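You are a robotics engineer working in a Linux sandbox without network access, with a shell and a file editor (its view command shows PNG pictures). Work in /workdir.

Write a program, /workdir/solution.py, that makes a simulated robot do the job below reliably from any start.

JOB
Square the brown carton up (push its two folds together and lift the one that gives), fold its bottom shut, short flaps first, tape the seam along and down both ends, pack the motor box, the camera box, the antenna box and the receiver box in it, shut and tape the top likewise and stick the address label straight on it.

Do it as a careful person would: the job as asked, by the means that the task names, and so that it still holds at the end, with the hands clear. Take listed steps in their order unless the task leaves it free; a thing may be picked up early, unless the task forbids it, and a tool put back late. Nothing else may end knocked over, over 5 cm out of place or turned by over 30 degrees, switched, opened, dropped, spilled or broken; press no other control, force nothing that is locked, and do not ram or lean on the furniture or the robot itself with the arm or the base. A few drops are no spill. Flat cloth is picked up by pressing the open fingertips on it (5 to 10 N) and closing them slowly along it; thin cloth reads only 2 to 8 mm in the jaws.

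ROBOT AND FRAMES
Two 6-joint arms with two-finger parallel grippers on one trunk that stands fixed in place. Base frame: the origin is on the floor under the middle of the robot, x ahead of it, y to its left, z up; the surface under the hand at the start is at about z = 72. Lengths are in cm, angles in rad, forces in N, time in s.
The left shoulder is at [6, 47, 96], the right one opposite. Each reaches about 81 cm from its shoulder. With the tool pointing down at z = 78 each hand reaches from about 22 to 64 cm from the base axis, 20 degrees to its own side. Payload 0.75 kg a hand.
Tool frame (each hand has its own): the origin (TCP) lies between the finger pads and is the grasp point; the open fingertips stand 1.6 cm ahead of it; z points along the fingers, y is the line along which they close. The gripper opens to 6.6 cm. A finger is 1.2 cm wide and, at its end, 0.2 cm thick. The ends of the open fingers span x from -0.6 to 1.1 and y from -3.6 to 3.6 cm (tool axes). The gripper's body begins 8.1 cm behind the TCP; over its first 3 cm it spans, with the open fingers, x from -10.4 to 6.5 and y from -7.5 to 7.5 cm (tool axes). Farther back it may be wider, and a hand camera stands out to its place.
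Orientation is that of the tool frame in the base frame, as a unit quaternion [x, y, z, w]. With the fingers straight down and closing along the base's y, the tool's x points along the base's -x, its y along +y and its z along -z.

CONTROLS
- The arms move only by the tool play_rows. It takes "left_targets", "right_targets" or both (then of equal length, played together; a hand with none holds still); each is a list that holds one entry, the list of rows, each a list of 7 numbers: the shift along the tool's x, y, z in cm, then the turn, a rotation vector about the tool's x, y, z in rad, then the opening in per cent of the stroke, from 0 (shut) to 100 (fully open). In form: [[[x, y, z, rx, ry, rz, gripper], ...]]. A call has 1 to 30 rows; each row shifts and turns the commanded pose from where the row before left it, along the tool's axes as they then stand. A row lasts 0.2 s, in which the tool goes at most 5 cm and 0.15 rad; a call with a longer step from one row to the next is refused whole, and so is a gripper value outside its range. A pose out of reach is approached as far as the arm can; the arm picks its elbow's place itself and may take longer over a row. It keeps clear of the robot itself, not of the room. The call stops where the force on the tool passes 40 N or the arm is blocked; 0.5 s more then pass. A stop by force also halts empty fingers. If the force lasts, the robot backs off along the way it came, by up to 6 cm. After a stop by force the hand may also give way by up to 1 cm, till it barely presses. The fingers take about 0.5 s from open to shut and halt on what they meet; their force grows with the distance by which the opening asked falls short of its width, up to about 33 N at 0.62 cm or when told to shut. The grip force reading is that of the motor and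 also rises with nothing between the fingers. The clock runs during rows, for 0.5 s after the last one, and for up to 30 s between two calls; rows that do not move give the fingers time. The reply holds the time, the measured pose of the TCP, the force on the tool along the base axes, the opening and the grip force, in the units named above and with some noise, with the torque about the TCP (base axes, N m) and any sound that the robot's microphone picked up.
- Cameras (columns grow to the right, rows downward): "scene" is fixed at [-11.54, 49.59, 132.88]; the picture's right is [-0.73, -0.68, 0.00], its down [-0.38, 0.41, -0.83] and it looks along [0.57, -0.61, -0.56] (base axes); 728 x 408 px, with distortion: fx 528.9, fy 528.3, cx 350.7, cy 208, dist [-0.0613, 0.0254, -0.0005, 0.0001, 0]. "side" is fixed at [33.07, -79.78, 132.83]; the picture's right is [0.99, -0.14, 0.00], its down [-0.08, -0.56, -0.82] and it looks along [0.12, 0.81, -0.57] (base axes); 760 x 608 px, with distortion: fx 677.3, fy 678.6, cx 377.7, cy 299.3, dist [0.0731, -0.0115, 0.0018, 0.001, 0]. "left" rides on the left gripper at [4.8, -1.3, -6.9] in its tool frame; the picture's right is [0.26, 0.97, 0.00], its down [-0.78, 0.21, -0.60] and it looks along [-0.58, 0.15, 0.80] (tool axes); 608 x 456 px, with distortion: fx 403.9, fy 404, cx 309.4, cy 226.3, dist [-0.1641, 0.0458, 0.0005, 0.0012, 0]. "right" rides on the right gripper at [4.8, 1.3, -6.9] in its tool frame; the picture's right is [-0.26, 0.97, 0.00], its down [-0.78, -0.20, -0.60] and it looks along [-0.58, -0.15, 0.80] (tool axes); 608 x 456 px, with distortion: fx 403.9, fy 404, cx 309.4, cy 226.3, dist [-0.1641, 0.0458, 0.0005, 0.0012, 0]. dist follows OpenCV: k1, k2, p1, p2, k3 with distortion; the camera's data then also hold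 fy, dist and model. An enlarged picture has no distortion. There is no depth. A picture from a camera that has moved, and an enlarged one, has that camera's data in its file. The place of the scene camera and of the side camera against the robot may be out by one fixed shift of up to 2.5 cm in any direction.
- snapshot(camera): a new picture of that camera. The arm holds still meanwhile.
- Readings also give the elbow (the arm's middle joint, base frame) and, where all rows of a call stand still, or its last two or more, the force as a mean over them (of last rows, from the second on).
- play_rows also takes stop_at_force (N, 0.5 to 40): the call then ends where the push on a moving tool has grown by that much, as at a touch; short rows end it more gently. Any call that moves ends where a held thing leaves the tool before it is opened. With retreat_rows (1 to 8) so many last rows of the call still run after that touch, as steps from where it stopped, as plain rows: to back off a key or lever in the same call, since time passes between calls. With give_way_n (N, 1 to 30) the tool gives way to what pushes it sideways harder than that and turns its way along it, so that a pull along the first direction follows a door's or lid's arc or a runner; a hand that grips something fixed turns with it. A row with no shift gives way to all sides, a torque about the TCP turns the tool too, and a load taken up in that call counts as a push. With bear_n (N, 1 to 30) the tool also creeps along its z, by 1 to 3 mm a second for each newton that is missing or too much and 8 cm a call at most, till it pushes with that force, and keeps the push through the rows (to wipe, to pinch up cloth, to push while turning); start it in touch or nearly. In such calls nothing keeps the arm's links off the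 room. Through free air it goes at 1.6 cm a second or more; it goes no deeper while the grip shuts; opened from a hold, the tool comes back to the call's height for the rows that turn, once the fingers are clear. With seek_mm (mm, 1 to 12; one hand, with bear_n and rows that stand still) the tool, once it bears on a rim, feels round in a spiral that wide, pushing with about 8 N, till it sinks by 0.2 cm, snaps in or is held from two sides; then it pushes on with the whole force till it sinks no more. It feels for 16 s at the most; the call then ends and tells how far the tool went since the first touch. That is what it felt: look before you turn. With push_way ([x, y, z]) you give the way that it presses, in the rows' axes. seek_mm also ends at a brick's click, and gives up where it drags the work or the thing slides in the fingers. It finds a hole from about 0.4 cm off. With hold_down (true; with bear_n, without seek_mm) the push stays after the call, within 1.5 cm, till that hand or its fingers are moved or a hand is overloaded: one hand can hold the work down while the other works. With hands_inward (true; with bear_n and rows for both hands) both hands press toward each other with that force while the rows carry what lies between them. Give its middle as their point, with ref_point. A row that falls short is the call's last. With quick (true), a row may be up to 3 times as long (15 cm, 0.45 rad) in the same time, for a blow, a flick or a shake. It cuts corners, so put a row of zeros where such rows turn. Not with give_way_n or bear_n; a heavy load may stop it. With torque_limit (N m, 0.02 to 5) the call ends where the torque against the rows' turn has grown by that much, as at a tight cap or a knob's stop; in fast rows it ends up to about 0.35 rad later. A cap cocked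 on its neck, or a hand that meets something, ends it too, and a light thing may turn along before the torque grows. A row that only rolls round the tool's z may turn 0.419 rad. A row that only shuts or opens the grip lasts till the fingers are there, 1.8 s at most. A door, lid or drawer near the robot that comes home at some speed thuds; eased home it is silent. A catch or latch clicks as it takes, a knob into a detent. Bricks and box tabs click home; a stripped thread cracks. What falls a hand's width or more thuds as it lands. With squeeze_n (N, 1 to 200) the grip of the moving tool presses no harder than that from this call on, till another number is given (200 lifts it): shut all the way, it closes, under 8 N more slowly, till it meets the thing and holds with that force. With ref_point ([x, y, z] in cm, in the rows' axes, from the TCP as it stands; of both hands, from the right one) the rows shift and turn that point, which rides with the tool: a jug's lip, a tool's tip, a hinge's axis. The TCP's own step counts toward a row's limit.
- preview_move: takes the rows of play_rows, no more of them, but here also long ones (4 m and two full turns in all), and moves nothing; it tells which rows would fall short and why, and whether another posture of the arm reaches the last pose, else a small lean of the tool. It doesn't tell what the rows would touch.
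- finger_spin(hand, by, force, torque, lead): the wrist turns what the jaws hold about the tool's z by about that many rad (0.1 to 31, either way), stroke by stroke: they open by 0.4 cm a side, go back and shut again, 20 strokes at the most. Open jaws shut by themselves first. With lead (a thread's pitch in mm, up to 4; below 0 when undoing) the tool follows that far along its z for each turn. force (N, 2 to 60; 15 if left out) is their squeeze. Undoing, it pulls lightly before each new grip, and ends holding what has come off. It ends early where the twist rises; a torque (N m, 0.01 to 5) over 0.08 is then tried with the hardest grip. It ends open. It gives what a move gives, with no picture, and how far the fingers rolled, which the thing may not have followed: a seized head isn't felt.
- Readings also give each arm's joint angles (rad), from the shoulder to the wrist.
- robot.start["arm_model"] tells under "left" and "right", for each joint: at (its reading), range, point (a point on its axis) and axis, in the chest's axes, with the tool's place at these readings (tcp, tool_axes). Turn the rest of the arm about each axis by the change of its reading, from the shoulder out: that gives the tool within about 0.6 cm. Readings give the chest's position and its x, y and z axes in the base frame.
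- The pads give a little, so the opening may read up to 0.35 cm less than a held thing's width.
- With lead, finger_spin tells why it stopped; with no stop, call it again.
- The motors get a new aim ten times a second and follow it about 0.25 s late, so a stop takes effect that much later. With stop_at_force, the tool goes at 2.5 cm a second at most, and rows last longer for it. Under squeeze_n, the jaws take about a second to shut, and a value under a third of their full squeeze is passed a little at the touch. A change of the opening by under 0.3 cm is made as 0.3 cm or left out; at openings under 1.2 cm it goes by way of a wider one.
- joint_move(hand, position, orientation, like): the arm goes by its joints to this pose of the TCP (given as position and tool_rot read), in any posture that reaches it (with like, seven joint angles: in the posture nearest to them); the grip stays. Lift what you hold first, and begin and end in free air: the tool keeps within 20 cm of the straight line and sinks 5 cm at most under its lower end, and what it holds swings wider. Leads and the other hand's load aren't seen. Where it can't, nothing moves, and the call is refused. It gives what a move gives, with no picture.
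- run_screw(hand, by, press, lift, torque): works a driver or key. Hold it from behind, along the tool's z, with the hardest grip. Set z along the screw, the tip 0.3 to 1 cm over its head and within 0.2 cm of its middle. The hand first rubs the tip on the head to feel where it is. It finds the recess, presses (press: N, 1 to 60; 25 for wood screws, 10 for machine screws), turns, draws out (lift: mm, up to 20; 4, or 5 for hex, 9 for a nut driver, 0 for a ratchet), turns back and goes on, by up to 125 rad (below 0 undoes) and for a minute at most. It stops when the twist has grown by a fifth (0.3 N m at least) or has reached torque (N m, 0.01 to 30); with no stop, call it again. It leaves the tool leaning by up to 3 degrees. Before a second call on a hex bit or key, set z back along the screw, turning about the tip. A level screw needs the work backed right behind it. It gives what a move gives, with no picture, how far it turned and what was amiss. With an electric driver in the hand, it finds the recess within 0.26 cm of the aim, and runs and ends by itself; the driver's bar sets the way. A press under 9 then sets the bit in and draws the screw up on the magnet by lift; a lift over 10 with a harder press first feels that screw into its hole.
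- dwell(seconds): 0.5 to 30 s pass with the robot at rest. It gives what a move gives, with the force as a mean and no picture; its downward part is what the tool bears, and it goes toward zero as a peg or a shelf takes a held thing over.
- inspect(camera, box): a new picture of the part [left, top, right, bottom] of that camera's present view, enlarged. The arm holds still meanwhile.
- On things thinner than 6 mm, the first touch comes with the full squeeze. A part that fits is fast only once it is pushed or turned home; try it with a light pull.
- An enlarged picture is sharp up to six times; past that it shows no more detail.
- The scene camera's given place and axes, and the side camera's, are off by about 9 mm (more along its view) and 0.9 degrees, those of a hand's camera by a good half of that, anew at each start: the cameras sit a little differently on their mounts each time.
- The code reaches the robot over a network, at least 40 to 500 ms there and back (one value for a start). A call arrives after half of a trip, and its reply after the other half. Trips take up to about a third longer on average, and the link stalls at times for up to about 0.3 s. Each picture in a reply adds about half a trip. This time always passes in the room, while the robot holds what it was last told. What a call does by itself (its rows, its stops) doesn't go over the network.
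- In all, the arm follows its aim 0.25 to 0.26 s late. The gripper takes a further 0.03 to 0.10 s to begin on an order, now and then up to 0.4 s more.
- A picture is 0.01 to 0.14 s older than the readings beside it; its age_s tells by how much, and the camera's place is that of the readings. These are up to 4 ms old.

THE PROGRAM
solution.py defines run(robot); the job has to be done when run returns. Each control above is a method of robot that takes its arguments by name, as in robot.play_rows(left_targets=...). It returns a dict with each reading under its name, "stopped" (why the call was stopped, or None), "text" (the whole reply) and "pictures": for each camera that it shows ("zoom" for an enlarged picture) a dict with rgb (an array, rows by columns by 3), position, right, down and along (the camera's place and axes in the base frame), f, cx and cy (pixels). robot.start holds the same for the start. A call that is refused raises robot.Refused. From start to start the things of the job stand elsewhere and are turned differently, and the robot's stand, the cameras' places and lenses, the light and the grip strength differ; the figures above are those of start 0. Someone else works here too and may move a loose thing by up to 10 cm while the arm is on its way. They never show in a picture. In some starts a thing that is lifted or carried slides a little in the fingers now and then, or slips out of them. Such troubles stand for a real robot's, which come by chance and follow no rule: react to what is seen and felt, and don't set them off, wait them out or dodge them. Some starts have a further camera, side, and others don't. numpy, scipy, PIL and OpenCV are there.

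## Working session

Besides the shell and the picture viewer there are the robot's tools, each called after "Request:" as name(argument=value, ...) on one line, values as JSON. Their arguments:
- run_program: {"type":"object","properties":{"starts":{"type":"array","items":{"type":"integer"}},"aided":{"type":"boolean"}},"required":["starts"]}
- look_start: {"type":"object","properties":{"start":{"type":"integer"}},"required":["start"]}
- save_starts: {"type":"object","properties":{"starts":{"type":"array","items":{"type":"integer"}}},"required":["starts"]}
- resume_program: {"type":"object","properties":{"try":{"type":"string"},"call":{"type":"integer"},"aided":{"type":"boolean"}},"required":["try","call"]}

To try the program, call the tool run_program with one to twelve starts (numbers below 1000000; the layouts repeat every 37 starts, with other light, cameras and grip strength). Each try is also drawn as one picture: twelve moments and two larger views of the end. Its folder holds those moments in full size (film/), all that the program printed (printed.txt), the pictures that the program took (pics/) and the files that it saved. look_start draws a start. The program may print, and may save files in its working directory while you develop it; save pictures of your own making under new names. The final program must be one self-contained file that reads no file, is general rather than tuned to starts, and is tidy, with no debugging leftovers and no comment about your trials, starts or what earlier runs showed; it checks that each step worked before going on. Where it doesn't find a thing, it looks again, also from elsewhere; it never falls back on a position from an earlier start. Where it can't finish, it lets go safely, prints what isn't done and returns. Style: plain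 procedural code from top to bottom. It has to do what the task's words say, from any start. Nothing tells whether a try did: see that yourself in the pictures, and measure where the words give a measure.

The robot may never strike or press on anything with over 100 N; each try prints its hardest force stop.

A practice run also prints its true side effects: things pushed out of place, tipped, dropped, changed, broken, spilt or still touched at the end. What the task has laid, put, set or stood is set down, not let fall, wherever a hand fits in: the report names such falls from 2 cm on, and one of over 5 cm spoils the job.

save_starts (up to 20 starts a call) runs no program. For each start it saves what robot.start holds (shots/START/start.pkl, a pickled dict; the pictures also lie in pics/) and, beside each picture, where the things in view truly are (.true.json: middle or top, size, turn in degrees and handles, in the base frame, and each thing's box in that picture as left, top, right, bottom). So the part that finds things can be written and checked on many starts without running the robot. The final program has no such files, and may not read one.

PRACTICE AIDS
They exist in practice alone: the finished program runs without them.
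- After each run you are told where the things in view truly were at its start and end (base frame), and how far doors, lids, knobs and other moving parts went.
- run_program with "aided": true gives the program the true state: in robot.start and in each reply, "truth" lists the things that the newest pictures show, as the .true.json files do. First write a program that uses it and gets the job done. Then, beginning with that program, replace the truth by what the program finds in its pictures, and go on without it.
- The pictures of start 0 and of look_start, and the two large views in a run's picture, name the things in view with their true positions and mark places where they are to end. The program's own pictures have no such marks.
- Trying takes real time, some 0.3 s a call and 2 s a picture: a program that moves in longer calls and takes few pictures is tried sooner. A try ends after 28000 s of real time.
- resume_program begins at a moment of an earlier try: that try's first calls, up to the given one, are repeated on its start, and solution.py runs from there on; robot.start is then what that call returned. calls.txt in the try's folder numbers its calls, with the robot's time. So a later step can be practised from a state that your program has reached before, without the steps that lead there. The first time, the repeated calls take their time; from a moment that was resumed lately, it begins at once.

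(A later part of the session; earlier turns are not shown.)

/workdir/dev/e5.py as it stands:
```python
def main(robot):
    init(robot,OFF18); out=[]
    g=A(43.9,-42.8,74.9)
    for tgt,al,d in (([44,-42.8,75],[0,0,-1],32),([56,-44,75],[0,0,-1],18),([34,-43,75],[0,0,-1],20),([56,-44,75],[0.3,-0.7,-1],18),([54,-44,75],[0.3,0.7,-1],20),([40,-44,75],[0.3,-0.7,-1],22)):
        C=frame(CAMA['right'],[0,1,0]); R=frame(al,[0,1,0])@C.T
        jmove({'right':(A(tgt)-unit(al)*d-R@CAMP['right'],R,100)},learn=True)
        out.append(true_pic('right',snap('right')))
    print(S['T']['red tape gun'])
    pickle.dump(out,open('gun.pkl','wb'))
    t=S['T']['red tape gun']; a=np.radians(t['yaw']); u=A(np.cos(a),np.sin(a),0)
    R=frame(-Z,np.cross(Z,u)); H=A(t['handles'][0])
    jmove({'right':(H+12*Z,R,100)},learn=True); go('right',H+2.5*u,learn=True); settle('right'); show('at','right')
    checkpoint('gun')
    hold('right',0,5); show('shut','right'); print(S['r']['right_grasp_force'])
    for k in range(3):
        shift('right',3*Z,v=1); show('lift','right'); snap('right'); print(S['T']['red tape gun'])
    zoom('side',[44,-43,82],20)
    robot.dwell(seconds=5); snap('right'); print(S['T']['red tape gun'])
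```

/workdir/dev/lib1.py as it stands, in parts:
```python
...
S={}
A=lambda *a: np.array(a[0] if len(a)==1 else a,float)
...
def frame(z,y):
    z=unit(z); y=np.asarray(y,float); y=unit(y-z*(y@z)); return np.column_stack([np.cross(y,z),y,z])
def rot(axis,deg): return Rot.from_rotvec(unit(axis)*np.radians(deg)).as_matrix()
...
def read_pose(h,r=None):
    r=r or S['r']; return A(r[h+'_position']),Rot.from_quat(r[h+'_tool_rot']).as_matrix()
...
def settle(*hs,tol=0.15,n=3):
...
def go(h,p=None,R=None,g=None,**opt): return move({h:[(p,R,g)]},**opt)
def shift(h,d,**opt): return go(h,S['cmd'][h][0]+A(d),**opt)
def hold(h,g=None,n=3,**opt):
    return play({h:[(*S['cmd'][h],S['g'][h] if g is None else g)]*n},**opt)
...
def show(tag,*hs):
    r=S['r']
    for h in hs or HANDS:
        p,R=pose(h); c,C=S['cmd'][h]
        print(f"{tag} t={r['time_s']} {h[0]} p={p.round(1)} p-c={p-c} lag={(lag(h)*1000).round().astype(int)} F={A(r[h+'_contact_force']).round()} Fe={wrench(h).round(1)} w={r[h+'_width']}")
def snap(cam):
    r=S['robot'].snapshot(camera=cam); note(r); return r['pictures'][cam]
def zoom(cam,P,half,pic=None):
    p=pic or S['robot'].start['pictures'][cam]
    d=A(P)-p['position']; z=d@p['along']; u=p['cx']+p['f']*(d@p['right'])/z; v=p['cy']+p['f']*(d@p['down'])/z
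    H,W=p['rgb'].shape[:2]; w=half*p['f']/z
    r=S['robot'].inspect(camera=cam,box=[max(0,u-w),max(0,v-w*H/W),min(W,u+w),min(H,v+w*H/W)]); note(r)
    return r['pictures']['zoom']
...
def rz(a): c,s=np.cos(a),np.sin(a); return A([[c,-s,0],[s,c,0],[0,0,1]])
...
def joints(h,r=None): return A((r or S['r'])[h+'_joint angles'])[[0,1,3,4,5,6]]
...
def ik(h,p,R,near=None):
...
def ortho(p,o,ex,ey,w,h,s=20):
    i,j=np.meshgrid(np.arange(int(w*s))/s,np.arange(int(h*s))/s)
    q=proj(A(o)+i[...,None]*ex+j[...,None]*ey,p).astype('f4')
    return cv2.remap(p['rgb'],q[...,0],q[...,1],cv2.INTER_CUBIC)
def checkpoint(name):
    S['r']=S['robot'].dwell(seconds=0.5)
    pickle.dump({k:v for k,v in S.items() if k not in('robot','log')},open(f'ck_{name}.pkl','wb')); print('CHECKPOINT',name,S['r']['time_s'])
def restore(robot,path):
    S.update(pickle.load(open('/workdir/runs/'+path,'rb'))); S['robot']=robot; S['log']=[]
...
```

Request:
run_program(starts=[18], aided=true)

```text
start 18: the program crashed; ended at 4 s after 2 calls; force stops 0; side effects: none; picture: runs/011_start18/film.png
truly, at the start (base frame, cm): brown carton middle [41.5, -1.5, 72.2], turned -90.0 degrees; motor box middle [36.5, 33.3, 74.0], turned 87.0 degrees; brown carton inside top [37.0, -1.5, 79.8], turned -90.0 degrees; camera box middle [29.5, 20.0, 73.8], turned -96.0 degrees; antenna box middle [44.6, 27.9, 73.4], turned 112.0 degrees; receiver box middle [38.5, 18.8, 73.2], turned -4.0 degrees; address label middle [51.8, 27.0, 79.5], turned -90.0 degrees; brown carton left bottom flap middle [33.0, 2.0, 72.8], turned to 0.0 degrees (shut 90.0, open 0.0); label feeder middle [55.6, 27.0, 75.7], turned -90.0 degrees; brown carton front bottom flap middle [32.6, -1.5, 72.2],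 turned to 0.0 degrees (shut 90.0, open 0.0); brown carton left wall middle [41.5, 2.0, 72.8], turned to 2.0 degrees (shut 90.0, open 0.0); brown carton back bottom flap middle [32.6, -16.5, 73.1], turned to 0.0 degrees (shut 90.0, open 0.0); brown carton back wall middle [41.5, -16.5, 73.1], turned to 178.0 degrees (shut 90.0, open 0.0); brown carton left top flap middle [50.0, 2.0, 72.8], turned to 0.0 degrees (shut 90.0, open 0.0); brown carton front top flap middle [50.4, -1.5, 72.2], turned to 0.0 degrees (shut 90.0, open 0.0); brown carton back top flap middle [50.4, -16.5, 73.1], turned to 0.0 degrees (shut 90.0, open 0.0)
truly, at the end (base frame, cm): brown carton middle [41.5, -1.5, 72.2], turned -90.0 degrees; motor box middle [36.5, 33.3, 74.0], turned 87.0 degrees; brown carton inside top [37.0, -1.5, 79.8], turned -90.0 degrees; camera box middle [29.5, 20.0, 73.8], turned -96.0 degrees; antenna box middle [44.6, 27.9, 73.4], turned 112.0 degrees; receiver box middle [38.5, 18.8, 73.2], turned -4.0 degrees; address label middle [51.8, 27.0, 79.5], turned -90.0 degrees; red tape gun middle [43.9, -42.8, 74.9], turned 5.0 degrees; label feeder middle [55.6, 27.0, 75.7], turned -90.0 degrees; power lead middle [41.8, -64.2, 72.3]; brown carton right wall middle [41.5, -20.0, 72.4], turned to 2.0 degrees (shut 90.0, open 0.0); power lead middle [35.0, -64.2, 72.3]; brown carton right top flap middle [50.0, -20.0, 72.4], turned to -0.0 degrees (shut 90.0, open 0.0); brown carton right bottom flap middle [33.0, -20.0, 72.4], turned to -0.0 degrees (shut 90.0, open 0.0); brown carton back wall middle [41.5, -16.5, 73.1], turned to 178.0 degrees (shut 90.0, open 0.0); power lead middle [28.2, -64.2, 72.3]
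truly, parts that move: brown carton left bottom flap turns from 90 (shut) to 0 (open) degrees: 0 at the start, 0 to 0 on the way, 0 at the end; brown carton front bottom flap turns from 90 (shut) to 0 (open) degrees: 0 at the start, 0 to 0 on the way, 0 at the end; brown carton left wall turns from 90 (shut) to 0 (open) degrees: 2 at the start, 2 to 2 on the way, 2 at the end; brown carton back bottom flap turns from 90 (shut) to 0 (open) degrees: 0 at the start, 0 to 0 on the way, 0 at the end; brown carton back wall turns from 90 (shut) to 0 (open) degrees: 178 at the start, 178 to 178 on the way, 178 at the end; brown carton left top flap turns from 90 (shut) to 0 (open) degrees: 0 at the start, 0 to 0 on the way, 0 at the end; brown carton front top flap turns from 90 (shut) to 0 (open) degrees: 0 at the start, 0 to 0 on the way, 0 at the end; brown carton back top flap turns from 90 (shut) to 0 (open) degrees: 0 at the start, 0 to 0 on the way, 0 at the end
Traceback (most recent call last):
  File "solution.py", line 201, in run
    try: main(robot)
         ~~~~^^^^^^^
  File "solution.py", line 208, in main
    jmove({'right':(A(tgt)-unit(al)*d-R@CAMP['right'],R,100)},learn=True)
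    ~~~~~^^^^^^^^^^^^^^^^^^^^^^^^^^^^^^^^^^^^^^^^^^^^^^^^^^^^^^^^^^^^^^^^
  File "solution.py", line 107, in jmove
    if margin(tq[h])<0: raise Unreachable(f'{h} {p} {R[:,2]} {tq[h]}')
                        ^^^^^^^^^^^^^^^^^^^^^^^^^^^^^^^^^^^^^^^^^^^^^^
<run_path>.Unreachable: right [ 55.84 -44.02  84.5 ] [-0.59  0.12 -0.8 ] None
```

```bash
cd /workdir; cat > dev/mock.py <<'E'
#!/usr/bin/env python3
"kinematic dry run: mock.py START [ck.pkl]"
import sys,os,runpy,pickle,json,glob,copy,numpy as np
from scipy.spatial.transform import Rotation as Rot
sys.path.insert(0,'/workdir/dev'); import lib1 as L
s=sys.argv[1]; os.chdir('/tmp')
class Refused(Exception): pass
class Robot:
    Refused=Refused
    def __init__(s_):
        s_.start=pickle.load(open(f'/workdir/shots/{s}/start.pkl','rb'))
        s_.start['truth']=[t for f in glob.glob(f'/workdir/shots/{s}/pics/*.true.json') for t in json.load(open(f))['things']]+[{"name": "red tape gun", "centre": [43.9,-42.8, 74.9], "size": [30.7, 12.5, 5.8], "yaw": 5.0, "tilt": 0, "handles": [[34.5, -43.2, 74.9]]}]
        s_.r={k:v for k,v in s_.start.items() if k not in('pictures','truth')}; s_.r['pictures']={}; s_.P={h:L.read_pose(h,s_.r) for h in L.HANDS}; s_.n=0
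        if len(sys.argv)>2:
            c=pickle.load(open('/workdir/runs/'+sys.argv[2],'rb')); s_.r=c['r']; s_.P=dict(c['sent'])
    def play_rows(s_,**kw):
        r=s_.r=copy.deepcopy(s_.r); s_.n+=1
        for h in L.HANDS:
            rows=kw.get(h+'_targets')
            if not rows: continue
            p,R=s_.P[h]; q=L.joints(h,r); assert len(rows[0])<=30
            for x in rows[0]:
                x=np.array(x); assert np.linalg.norm(x[:3])<=5 and (np.linalg.norm(x[3:6])<=0.15 or np.linalg.norm(x[3:5])<1e-6 and abs(x[5])<0.419),x
                p=p+R@x[:3]; R=R@Rot.from_rotvec(x[3:6]).as_matrix(); q2=L.ik(h,p,R,q)
                if q2 is None: print('MOCK: out of reach',h,p); continue
                if np.abs(q2-q).max()>0.35: print('MOCK: joint jump',h,q,q2)
                q=q2
            s_.P[h]=(p,R); r[h+'_position']=list(p); r[h+'_tool_rot']=list(Rot.from_matrix(R).as_quat()); r[h+'_joint angles']=list(np.insert(q,2,0)); r[h+'_width']=x[6]*.066
            n=len(rows[0])
        r['time_s']=round(r['time_s']+0.2*n+0.6,1); return r
    def snapshot(s_,camera): return dict(s_.r,pictures={camera:s_.start['pictures'][camera]})
    def inspect(s_,camera,box): return dict(s_.r,pictures={'zoom':s_.start['pictures'][camera]})
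    def dwell(s_,seconds): return s_.r
R=Robot(); runpy.run_path('/workdir/solution.py')['run'](R); print('MOCK OK',R.n,'calls',R.r['time_s'],'s')
E
chmod +x dev/mock.py; sed -i 's/(\[56,-44,75\],\[0,0,-1\],18)/([56,-44,75],[0.35,0,-1],18)/; s/(\[56,-44,75\],\[0.3,-0.7,-1\],18)/([56,-44,75],[0.6,-0.7,-1],20)/; s/(\[54,-44,75\],\[0.3,0.7,-1\],20)/([54,-44,75],[0.5,0.7,-1],20)/' dev/e5.py; dev/b dev/lib1.py dev/e5.py; dev/mock.py 18 | tail -3 | cut -c1-200
```

```text
00:19:14
{'name': 'red tape gun', 'centre': [43.9, -42.8, 74.9], 'size': [30.7, 12.5, 5.8], 'yaw': 5.0, 'tilt': 0, 'handles': [[34.5, -43.2, 74.9]]}
{'name': 'red tape gun', 'centre': [43.9, -42.8, 74.9], 'size': [30.7, 12.5, 5.8], 'yaw': 5.0, 'tilt': 0, 'handles': [[34.5, -43.2, 74.9]]}
MOCK OK 14 calls 26.2 s
```

Request:
run_program(starts=[18], aided=true)

```text
start 18: the program ran to its end; ended at 44 s after 28 calls; force stops 0; side effects: ct gun is still touched; picture: runs/012_start18/film.png
truly, at the start (base frame, cm): brown carton middle [41.5, -1.5, 72.2], turned -90.0 degrees; motor box middle [36.5, 33.3, 74.0], turned 87.0 degrees; brown carton inside top [37.0, -1.5, 79.8], turned -90.0 degrees; camera box middle [29.5, 20.0, 73.8], turned -96.0 degrees; antenna box middle [44.6, 27.9, 73.4], turned 112.0 degrees; receiver box middle [38.5, 18.8, 73.2], turned -4.0 degrees; address label middle [51.8, 27.0, 79.5], turned -90.0 degrees; brown carton left bottom flap middle [33.0, 2.0, 72.8], turned to 0.0 degrees (shut 90.0, open 0.0); label feeder middle [55.6, 27.0, 75.7], turned -90.0 degrees; brown carton front bottom flap middle [32.6, -1.5, 72.2], turned to 0.0 degrees (shut 90.0, open 0.0); brown carton left wall middle [41.5, 2.0, 72.8], turned to 2.0 degrees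 (shut 90.0, open 0.0); brown carton back bottom flap middle [32.6, -16.5, 73.1], turned to 0.0 degrees (shut 90.0, open 0.0); brown carton back wall middle [41.5, -16.5, 73.1], turned to 178.0 degrees (shut 90.0, open 0.0); brown carton left top flap middle [50.0, 2.0, 72.8], turned to 0.0 degrees (shut 90.0, open 0.0); brown carton front top flap middle [50.4, -1.5, 72.2], turned to 0.0 degrees (shut 90.0, open 0.0); brown carton back top flap middle [50.4, -16.5, 73.1], turned to 0.0 degrees (shut 90.0, open 0.0)
truly, at the end (base frame, cm): brown carton middle [41.5, -1.5, 72.2], turned -90.0 degrees; motor box middle [36.5, 33.3, 74.0], turned 87.0 degrees; brown carton inside top [37.0, -1.5, 79.8], turned -90.0 degrees; camera box middle [29.5, 20.0, 73.8], turned -96.0 degrees; antenna box middle [44.6, 27.9, 73.4], turned 112.0 degrees; receiver box middle [38.5, 18.8, 73.2], turned -4.0 degrees; address label middle [51.8, 27.0, 79.5], turned -90.0 degrees; red tape gun middle [43.5, -42.9, 80.5], turned 5.0 degrees; power lead middle [35.0, -64.2, 72.3]; power lead middle [41.8, -64.2, 72.3]; power lead middle [28.2, -64.2, 72.3]; label feeder middle [55.6, 27.0, 75.7], turned -90.0 degrees; brown carton back bottom flap middle [32.6, -16.5, 73.1], turned to 0.0 degrees (shut 90.0, open 0.0); brown carton back wall middle [41.5, -16.5, 73.1], turned to 178.0 degrees (shut 90.0, open 0.0); power plug middle [36.7, -74.5, 72.6], turned -88.0 degrees; power plug middle [33.3, -74.5, 72.6], turned -91.0 degrees
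truly, parts that move: brown carton left bottom flap turns from 90 (shut) to 0 (open) degrees: 0 at the start, 0 to 0 on the way, 0 at the end; brown carton front bottom flap turns from 90 (shut) to 0 (open) degrees: 0 at the start, 0 to 0 on the way, 0 at the end; brown carton left wall turns from 90 (shut) to 0 (open) degrees: 2 at the start, 2 to 2 on the way, 2 at the end; brown carton back bottom flap turns from 90 (shut) to 0 (open) degrees: 0 at the start, 0 to 0 on the way, 0 at the end; brown carton back wall turns from 90 (shut) to 0 (open) degrees: 178 at the start, 178 to 178 on the way, 178 at the end; brown carton left top flap turns from 90 (shut) to 0 (open) degrees: 0 at the start, 0 to 0 on the way, 0 at the end; brown carton front top flap turns from 90 (shut) to 0 (open) degrees: 0 at the start, 0 to 0 on the way, 0 at the end; brown carton back top flap turns from 90 (shut) to 0 (open) degrees: 0 at the start, 0 to 0 on the way, 0 at the end
{'name': 'red tape gun', 'centre': [43.9, -42.8, 74.9], 'size': [30.7, 12.5, 5.8], 'yaw': 5.0, 'tilt': 0, 'foot_top_z': [72.0, 77.8], 'handles': [[34.7, -45.3, 74.9]]}
at t=26.8 r p=[ 36.9 -45.   74.8] p-c=[-0.26  0.08 -0.08] lag=[-3 -1 -4 -1 -2  7] F=[ -2.   1. -10.] Fe=[-0.6  0.4 -2.2] w=6.6
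CHECKPOINT gun 28.1
shut t=30.3 r p=[ 37.1 -45.   74.9] p-c=[-0.07  0.06 -0.  ] lag=[-2  1 -2 -1  0  1] F=[ 4. -0. -0.] Fe=[-0.1  0.3 -0.3] w=2.18
20.7
lift t=31.9 r p=[ 36.9 -45.1  77.6] p-c=[-0.3  -0.01 -0.32] lag=[ -1 -10  -1   3  -4  -1] F=[  2.   0. -12.] Fe=[-0.9 -0.  -6.4] w=2.18
{'name': 'red tape gun', 'centre': [43.8, -42.7, 76.7], 'size': [30.7, 12.5, 5.8], 'yaw': 5.0, 'tilt': 7, 'foot_top_z': [71.9, 81.4], 'handles': [[34.7, -45.2, 77.8]]}
lift t=34.0 r p=[ 36.7 -45.2  80.5] p-c=[-0.48 -0.13 -0.37] lag=[ 2 -8 -6  3 -5  2] F=[ -1.  -0. -14.] Fe=[-1.1 -0.4 -7.9] w=2.18
{'name': 'red tape gun', 'centre': [43.6, -42.8, 78.5], 'size': [30.7, 12.5, 5.8], 'yaw': 5.0, 'tilt': 15, 'foot_top_z': [71.8, 85.3], 'handles': [[34.7, -45.3, 80.9]]}
lift t=36.2 r p=[ 36.6 -45.3  83.5] p-c=[-0.59 -0.22 -0.45] lag=[  2  -3 -17   9   7  -6] F=[ -1.   0. -12.] Fe=[  1.3  -0.5 -14.1] w=2.18
{'name': 'red tape gun', 'centre': [43.4, -42.9, 80.4], 'size': [30.7, 12.5, 5.8], 'yaw': 5.0, 'tilt': 23, 'foot_top_z': [71.6, 89.1], 'handles': [[34.9, -45.4, 84.1]]}
{'name': 'red tape gun', 'centre': [43.5, -42.9, 80.5], 'size': [30.7, 12.5, 5.8], 'yaw': 5.0, 'tilt': 24, 'foot_top_z': [71.6, 89.3], 'handles': [[35.1, -45.4, 84.2]]}
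```

```bash
cd /workdir; cat > /tmp/o.py <<'E'
import sys,glob; sys.path.insert(0,'/workdir/dev')
from lib1 import *
R=sorted(glob.glob('runs/*_start18'))[-1]
V=pickle.load(open(R+'/gun.pkl','rb')); u=rot(Z,5)@A(1,0,0); v=np.cross(Z,u); c=A(43.9,-42.8,0)
def grid(im,x0,y0,s):
    im=im.copy()
    for k in range(0,im.shape[1]//s+1):
        if (k+x0)%2==0: cv2.line(im,(k*s,0),(k*s,im.shape[0]),(0,255,255),1) if (k+x0)%10==0 else cv2.line(im,(k*s,0),(k*s,12),(0,255,255),1); cv2.putText(im,str(k+x0),(k*s+2,24),0,.4,(255,255,0),1)
    for k in range(0,im.shape[0]//s+1):
        if (y0-k)%2==0: cv2.line(im,(0,k*s),(im.shape[1] if y0==k else 12,k*s),(0,255,255),1); cv2.putText(im,str(y0-k),(14,k*s+4),0,.4,(255,255,0),1)
    return im
a=grid(ortho(V[0],c-17*u+8*v+77.6*Z,u,-v,34,16,28),-17,8,28)
b=grid(ortho(V[1],c+4*u+2*v+77.4*Z,u,-v,14,10,45),4,2,45)
cc=grid(ortho(V[2],c-17*u+4*v+76.7*Z,u,-v,21,10,45),-17,4,45)
im=np.zeros((900,1600,3),np.uint8); im[:448,:952]=a; im[450:900,:630]=b; im[450:900,640:640+945]=cc; im[:448,960:960+597]=cv2.resize(V[5]['rgb'],(597,448))
cv2.imwrite('v/a.jpg',im[...,::-1])
E
python3 /tmp/o.py
```

```text
(no output)
```

View /workdir/v/a.jpg

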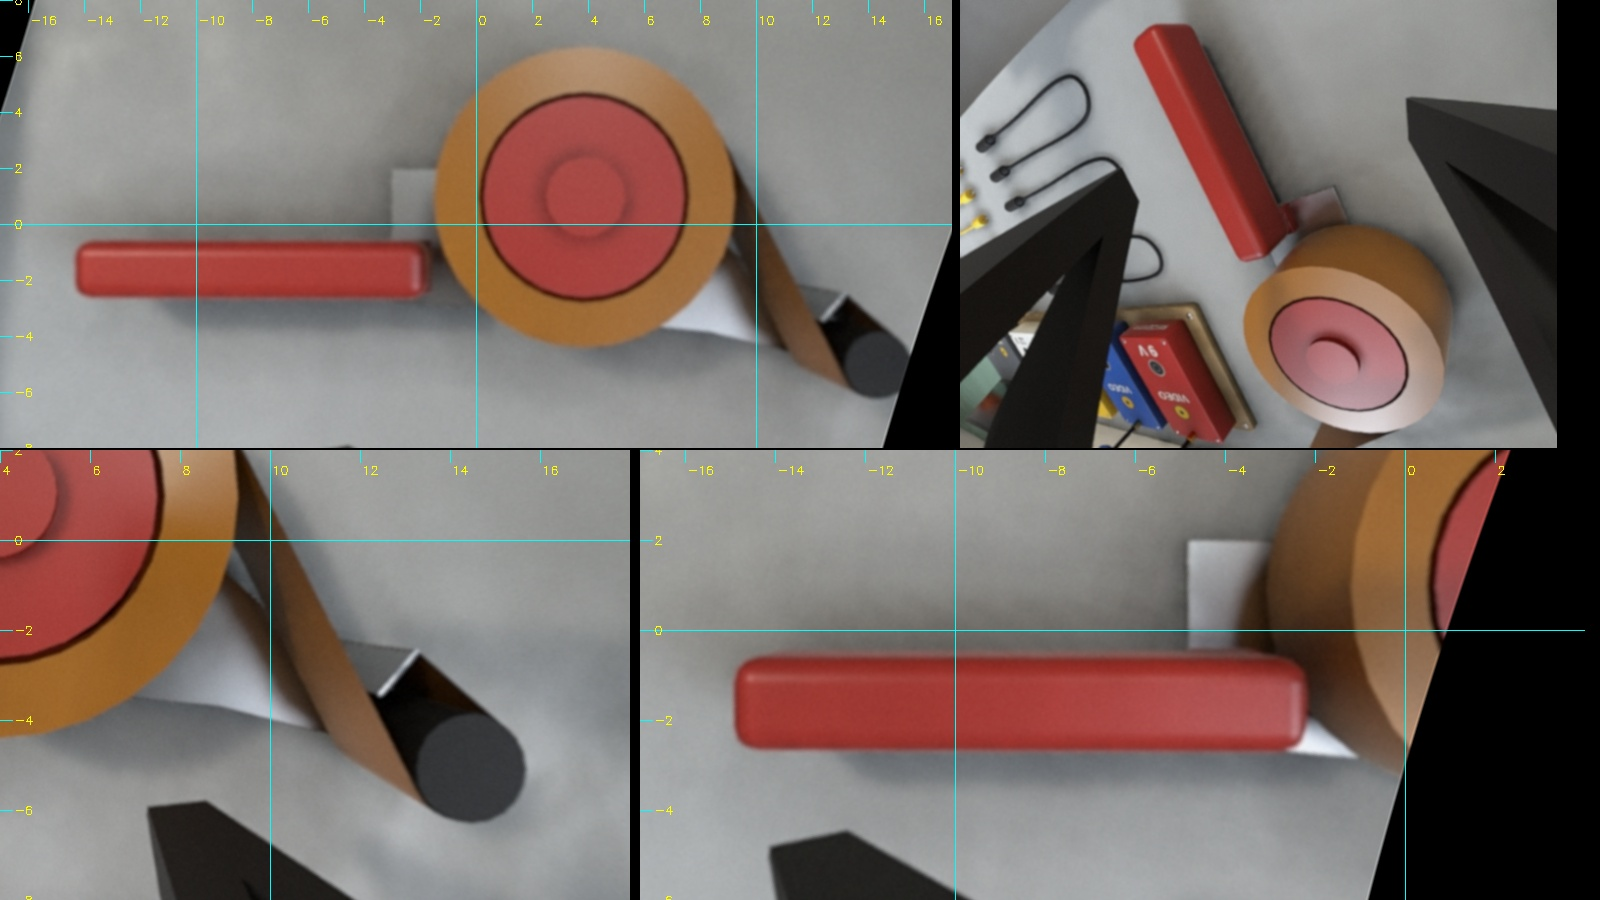

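```bash
cd /workdir; grep -n "28.1" runs/012_start18/calls.txt; cat >> dev/lib1.py <<'E'
def gun(tag=''):
    t=S['T']['red tape gun']; print('  gun',tag,t['centre'],t['yaw'],t['tilt'],t['handles'],t['foot_top_z'])
E
cat > dev/e6.py <<'E'
def main(robot):
    restore(robot,'012_start18/ck_gun.pkl')
    u=rot(Z,5)@A(1,0,0); v=np.cross(Z,u); c=A(43.9,-42.8,0)
    R=frame(-Z,v); H=c-4.2*u-1.6*v
    go('right',H+74.9*Z-2*u,R,60); go('right',H+74.1*Z,learn=True); settle('right'); show('at','right')
    hold('right',0,5); show('shut','right'); print(S['r']['right_grasp_force'])
    for k in range(3):
        shift('right',3*Z,v=1); show('lift','right'); snap('right'); gun()
    zoom('side',[44,-43,82],20)
    robot.dwell(seconds=10); snap('right'); gun()
    go('right',[40,-30,105],frame([1,0.3,0],[-0.3,1,0])@rz(0),w=0.08) if 0 else None
    checkpoint('lifted')
E
dev/b dev/lib1.py dev/e6.py; dev/mock.py 18 012_start18/ck_gun.pkl | tail -1
```

```text
18:18 28.1 s dwell
00:21:41
MOCK OK 8 calls 37.1 s
```

```bash
cd /workdir; ls; ls dev runs; cat dev/lib1.py
```

```text
dev
pics
runs
shots
solution.py
start0
v
dev:
b
ba.py
ba2.py
ba3.py
base.py
camfit.py
e1.py
e2.py
e3.py
e4.py
e5.py
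e6.py
lib0.py
lib1.py
mock.py
mont.py
views.py

runs:
003_start0
004_start0
005_start10
006_start18
007_start18
008_start18
009_start18
010_start18
011_start18
012_start18
import numpy as np, cv2, json, pickle
from scipy.spatial.transform import Rotation as Rot
np.set_printoptions(precision=2,suppress=True,linewidth=200)
HANDS=('left','right')
S={}
A=lambda *a: np.array(a[0] if len(a)==1 else a,float)
Z=A(0,0,1)
def unit(v):
    v=np.asarray(v,float); return v/np.linalg.norm(v)
def frame(z,y):
    z=unit(z); y=np.asarray(y,float); y=unit(y-z*(y@z)); return np.column_stack([np.cross(y,z),y,z])
def rot(axis,deg): return Rot.from_rotvec(unit(axis)*np.radians(deg)).as_matrix()
def rvec(R): return Rot.from_matrix(R).as_rotvec()
FRIC=A(0.001,0.0115,0.0095,0.004,0.0065,0.002)
KP=A(43,265,227,10.4,37,10.4)*1.3
def read_pose(h,r=None):
    r=r or S['r']; return A(r[h+'_position']),Rot.from_quat(r[h+'_tool_rot']).as_matrix()
def read_q(h,r=None):
    q=joints(h,r); p,R=read_pose(h,r); P,Q=fk(h,q); J=jac(h,q); J=J*A(1,1,1,20,20,20)[:,None]
    e=np.r_[p-P,20*rvec(R@Q.T)]
    return q+np.linalg.solve(J.T@J+4*np.eye(6),J.T@e)
def pose(h,r=None): return fk(h,read_q(h,r)+S['off'][h])
def init(robot,off=None):
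    S['robot']=robot; S['r']=robot.start; S['T']={}
    S['off']=off or {h:np.zeros(6) for h in HANDS}
    S['log']=[]; S['fric']={h:FRIC.copy() for h in HANDS}; S['bias']={h:np.zeros(6) for h in HANDS}; S['dir']={h:np.zeros(6) for h in HANDS}
    S['sent']={}; S['q']={}; S['cmd']={}
    for h in HANDS: anchor(h)
    S['g']={h:min(100,robot.start[h+'_width']/6.6*100) for h in HANDS}
    note(robot.start)
def anchor(h):
    S['sent'][h]=read_pose(h); S['q'][h]=read_q(h)+S['off'][h]; S['cmd'][h]=fk(h,S['q'][h]); S['dir'][h]=np.zeros(6)
def note(r):
    for t in r.get('truth') or []: S['T'][t['name']]=t
def interp(a,b,v=3,w=0.12,n=None):
    (p0,R0,g0),(p1,R1,g1)=a,b
    rv=rvec(R0.T@R1)
    n=n or int(max(np.linalg.norm(p1-p0)/v,np.linalg.norm(rv)/w))+1
    return [(p0+(p1-p0)*k/n,R0@Rot.from_rotvec(rv*k/n).as_matrix(),g1) for k in range(1,n+1)]
def steps(a,b,v,w): return len(interp(a,b,v,w))
class Unreachable(Exception): pass
def play(paths,learn=False,**opt):
    n=max(len(p) for p in paths.values()); Q={}
    for h,path in paths.items():
        q=S['q'][h]; Q[h]=[]
        for p,R,g in path+[path[-1]]*(n-len(path)):
            q=ik(h,p,R,q)
            if margin(q)<0: raise Unreachable(f'{h} {p} {R[:,2]} {q}')
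            Q[h].append((q,g))
    return play_q(Q,learn,**opt)
def play_q(Q,learn=False,**opt):
    n=max(len(x) for x in Q.values()); q0=dict(S['q'])
    for i in range(0,n,30):
        kw={}; m=min(30,n-i)
        for h in (Q if opt else HANDS):
            part=Q[h][i:i+30] if h in Q else [(S['q'][h],S['g'][h])]*m
            if h not in Q:
                if not S['dir'][h].any(): continue
                S['dir'][h]=np.zeros(6)
            rows=[]
            for q,g in part:
                S['dir'][h]=np.clip(S['dir'][h]+(q-S['q'][h])/0.002,-1,1); S['q'][h]=q
                p,R=fk(h,q-S['off'][h]+S['bias'][h]+S['fric'][h]*S['dir'][h]); p0,R0=S['sent'][h]
                rows.append([float(x) for x in list(R0.T@(p-p0))+list(rvec(R0.T@R))+[g]]); S['sent'][h]=(p,R)
            S['cmd'][h]=fk(h,q); S['g'][h]=g; kw[h+'_targets']=[rows]
        r=S['r']=S['robot'].play_rows(**kw,**opt)
        S['log'].append(dict(r={k:v for k,v in r.items() if k not in('pictures','text')},sent=dict(S['sent']),q=dict(S['q']),dir=dict(S['dir'])))
        if r['stopped']:
            print('  stopped:',r['stopped'])
            for h in HANDS:
                if h+'_targets' in kw: anchor(h)
            return r
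    if learn:
        for h in Q:
            adapt(h,0.6)
    return r
def adapt(h,gain):
    d=S['dir'][h]; e=gain*lag(h)*(np.abs(d)>0.9)
    S['bias'][h]=np.clip(S['bias'][h]+0.65*e,-0.05,0.05); S['fric'][h]=np.clip(S['fric'][h]+0.35*e*d,0.4*FRIC,2*FRIC+0.006)
def lag(h): return S['q'][h]-read_q(h)-S['off'][h]
def settle(*hs,tol=0.15,n=3):
    for k in range(n):
        todo=[h for h in hs if np.linalg.norm(pose(h)[0]-S['cmd'][h][0])>tol or np.abs(lag(h)).max()>0.015]
        if not todo: return
        Q={}
        for h in todo:
            e=lag(h); d=S['dir'][h]
            adapt(h,0.8)
            S['dir'][h]=np.where(np.abs(e)>0.0015,np.sign(e),0.0); Q[h]=[(S['q'][h],S['g'][h])]
        play_q(Q)
def move(ways,v=3,w=0.11,**opt):
    "ways: hand -> list of (p,R,g) waypoints (None keeps); equal lengths are synchronised"
    cur={h:(*S['cmd'][h],S['g'][h]) for h in ways}; paths={h:[] for h in ways}
    for k in range(max(len(x) for x in ways.values())):
        nxt={}
        for h in ways:
            t=ways[h][min(k,len(ways[h])-1)]
            nxt[h]=tuple(c if x is None else (A(x) if j==0 else x) for j,(c,x) in enumerate(zip(cur[h],t)))
        n=max(steps(cur[h],nxt[h],v,w) for h in ways)
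        for h in ways: paths[h]+=interp(cur[h],nxt[h],n=n)
        cur=nxt
    return play(paths,**opt)
def jmove(goals,**opt):
    Q={}; tq={}
    for h,(p,R,g) in goals.items():
        tq[h]=ik(h,p,R)
        if margin(tq[h])<0: raise Unreachable(f'{h} {p} {R[:,2]} {tq[h]}')
    n=2
    while True:
        Q={h:[(S['q'][h]+(tq[h]-S['q'][h])*k/n,S['g'][h] if goals[h][2] is None else goals[h][2]) for k in range(n+1)] for h in goals}
        F=[[fk(h,q) for q,g in Q[h]] for h in goals]
        worst=max(max(np.linalg.norm(a[0]-b[0])/3.5,np.linalg.norm(rvec(a[1].T@b[1]))/0.11) for f in F for a,b in zip(f,f[1:]))
        if worst<=1: return play_q({h:Q[h][1:] for h in Q},**opt)
        n=int(n*worst)+1
def go(h,p=None,R=None,g=None,**opt): return move({h:[(p,R,g)]},**opt)
def shift(h,d,**opt): return go(h,S['cmd'][h][0]+A(d),**opt)
def hold(h,g=None,n=3,**opt):
    return play({h:[(*S['cmd'][h],S['g'][h] if g is None else g)]*n},**opt)
def wrench(h):
    J=jac(h,S['q'][h]); J[:3]/=100
    return -np.linalg.lstsq(J[:3].T/KP[:,None]/(FRIC[:,None]+0.002),lag(h)/(FRIC+0.002),rcond=None)[0]
def show(tag,*hs):
    r=S['r']
    for h in hs or HANDS:
        p,R=pose(h); c,C=S['cmd'][h]
        print(f"{tag} t={r['time_s']} {h[0]} p={p.round(1)} p-c={p-c} lag={(lag(h)*1000).round().astype(int)} F={A(r[h+'_contact_force']).round()} Fe={wrench(h).round(1)} w={r[h+'_width']}")
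def snap(cam):
    r=S['robot'].snapshot(camera=cam); note(r); return r['pictures'][cam]
def zoom(cam,P,half,pic=None):
    p=pic or S['robot'].start['pictures'][cam]
    d=A(P)-p['position']; z=d@p['along']; u=p['cx']+p['f']*(d@p['right'])/z; v=p['cy']+p['f']*(d@p['down'])/z
    H,W=p['rgb'].shape[:2]; w=half*p['f']/z
    r=S['robot'].inspect(camera=cam,box=[max(0,u-w),max(0,v-w*H/W),min(W,u+w),min(H,v+w*H/W)]); note(r)
    return r['pictures']['zoom']
def angles():
    T=S['T']; ab={'left':'L','right':'R','front':'F','back':'B','bottom':'b','top':'t','wall':'W','flap':''}
    c=T.get('brown carton',{})
    print('   carton',c.get('centre'),c.get('yaw'),c.get('tilt'),' '.join(''.join(ab[w] for w in n.split()[2:])+'=%g'%t['now'] for n,t in sorted(T.items()) if 'now' in t and n.startswith('brown')))
def tipgo(tip,R): return A(tip)-1.6*R[:,2]
def look(cam='side'):
    snap(cam); angles()
SIDE={'left':-1.0,'right':1.0}
QLO=A(-3.054,-1.815,0.035,-3.054,-1.833,-3.054); QHI=A(3.054,1.222,3.107,3.054,2.199,3.054)
M0=A([[0,0,1],[0,1,0],[-1,0,0]])
def rx(a): c,s=np.cos(a),np.sin(a); return A([[1,0,0],[0,c,-s],[0,s,c]])
def ry(a): c,s=np.cos(a),np.sin(a); return A([[c,0,s],[0,1,0],[-s,0,c]])
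def rz(a): c,s=np.cos(a),np.sin(a); return A([[c,-s,0],[s,c,0],[0,0,1]])
L1,L2,L3,KINK=30.58,30.0,19.98,0.1962
def joints(h,r=None): return A((r or S['r'])[h+'_joint angles'])[[0,1,3,4,5,6]]
def chain(h,q):
    s=SIDE[h]; sh=A(6,-47*s,96); R1=rz(s*q[0])
    el=sh+R1@ry(q[1]+KINK)@A(0,0,L1); R3=R1@ry(q[1]+q[2]-np.pi/2)
    wr=el+L2*R3[:,0]; R4=R3@rx(s*q[3]); R6=R4@ry(q[4])@rx(s*q[5])
    return wr+L3*R6[:,0],R6@M0,[sh,sh,el,wr,wr,wr],[s*Z,R1[:,1],R1[:,1],s*R3[:,0],R4[:,1],s*R6[:,0]]
def fk(h,q): return chain(h,q)[:2]
def jac(h,q):
    p,R,pts,ax=chain(h,q)
    return np.column_stack([np.r_[np.cross(a,p-o),a] for o,a in zip(pts,ax)])
def ik(h,p,R,near=None):
    s=SIDE[h]; w=A(p)-L3*R[:,2]-A(6,-47*s,96); d=np.linalg.norm(w)
    if d>L1+L2-0.05 or d<8: return None
    az=np.arctan2(w[1],w[0]); rad=np.hypot(w[0],w[1])
    a=np.arctan2(rad,w[2])-np.arccos((L1**2+d*d-L2**2)/(2*L1*d))
    b=np.arctan2(L1*np.cos(a)-w[2],rad-L1*np.sin(a))
    W=(rz(az)@ry(b)).T@R@M0.T
    q5=np.arccos(np.clip(W[0,0],-1,1)); q4=np.arctan2(W[1,0],-W[2,0]); q6=np.arctan2(W[0,1],W[0,2])
    wrap=lambda x:(x+np.pi)%(2*np.pi)-np.pi
    sols=[A(s*az,a-KINK,b-a+KINK+np.pi/2,s*wrap(q4+k),f*q5,s*wrap(q6+k)) for k,f in ((0,1),(np.pi,-1))]
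    if near is None: return sols[0]
    for q in sols: q[[3,5]]=near[[3,5]]+wrap(q[[3,5]]-near[[3,5]])
    return min(sols,key=lambda q:np.abs(q-near).sum())
def margin(q): return -1 if q is None else float(np.minimum(q-QLO,QHI-q).min())
CAMP={'left':A(4.8,-1.3,-6.9),'right':A(4.8,1.3,-6.9)}
CAMA={'left':unit([-0.58,0.15,0.8]),'right':unit([-0.58,-0.15,0.8])}

OFF18={'left':np.radians([0.3,0,0.15,-0.88,-1.52,-1.3]),'right':np.radians([0,0.22,-0.56,-0.22,0.06,-1.08])}

MOUNT18={'left':A(0.6,-0.58,-0.68,0.32,1.34,-1.86),'right':A(-0.55,-0.12,0.53,0.03,-0.3,0)}
OFF18={'left':np.radians([0.31,0.01,0.15,-0.88,-1.52,-2.71]),'right':np.radians([-0.01,0.22,-0.56,-0.22,0.06,-1.08])}
def camR(p): return np.column_stack([p['right'],p['down'],p['along']])
def true_pic(h,p,r=None,mount=None):
    m=(mount or MOUNT18)[h]; p0,R0=read_pose(h,r); p1,R1=pose(h,r); p=dict(p)
    p['position']=p1+R1@(R0.T@(p['position']-p0)+m[:3]); R=R1@R0.T@camR(p)@Rot.from_rotvec(np.radians(m[3:])).as_matrix()
    p['right'],p['down'],p['along']=R.T; return p
def proj(P,p):
    d=(A(P)-p['position'])@camR(p); x=d[...,:2]/np.maximum(d[...,2:],1e-3); k=p.get('dist')
    if k is not None:
        r2=np.minimum((x**2).sum(-1,keepdims=True),4); xy=x[...,:1]*x[...,1:]
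        x=x*(1+k[0]*r2+k[1]*r2**2)+2*xy*[k[2],k[3]]+(r2+2*x**2)*[k[3],k[2]]
    return x*[p['f'],p.get('fy',p['f'])]+[p['cx'],p['cy']]
def ortho(p,o,ex,ey,w,h,s=20):
    i,j=np.meshgrid(np.arange(int(w*s))/s,np.arange(int(h*s))/s)
    q=proj(A(o)+i[...,None]*ex+j[...,None]*ey,p).astype('f4')
    return cv2.remap(p['rgb'],q[...,0],q[...,1],cv2.INTER_CUBIC)
def checkpoint(name):
    S['r']=S['robot'].dwell(seconds=0.5)
    pickle.dump({k:v for k,v in S.items() if k not in('robot','log')},open(f'ck_{name}.pkl','wb')); print('CHECKPOINT',name,S['r']['time_s'])
def restore(robot,path):
    S.update(pickle.load(open('/workdir/runs/'+path,'rb'))); S['robot']=robot; S['log']=[]
def run(robot):
    try: main(robot)
    finally: pickle.dump(S['log'],open('log.pkl','wb'))
def gun(tag=''):
    t=S['T']['red tape gun']; print('  gun',tag,t['centre'],t['yaw'],t['tilt'],t['handles'],t['foot_top_z'])
```

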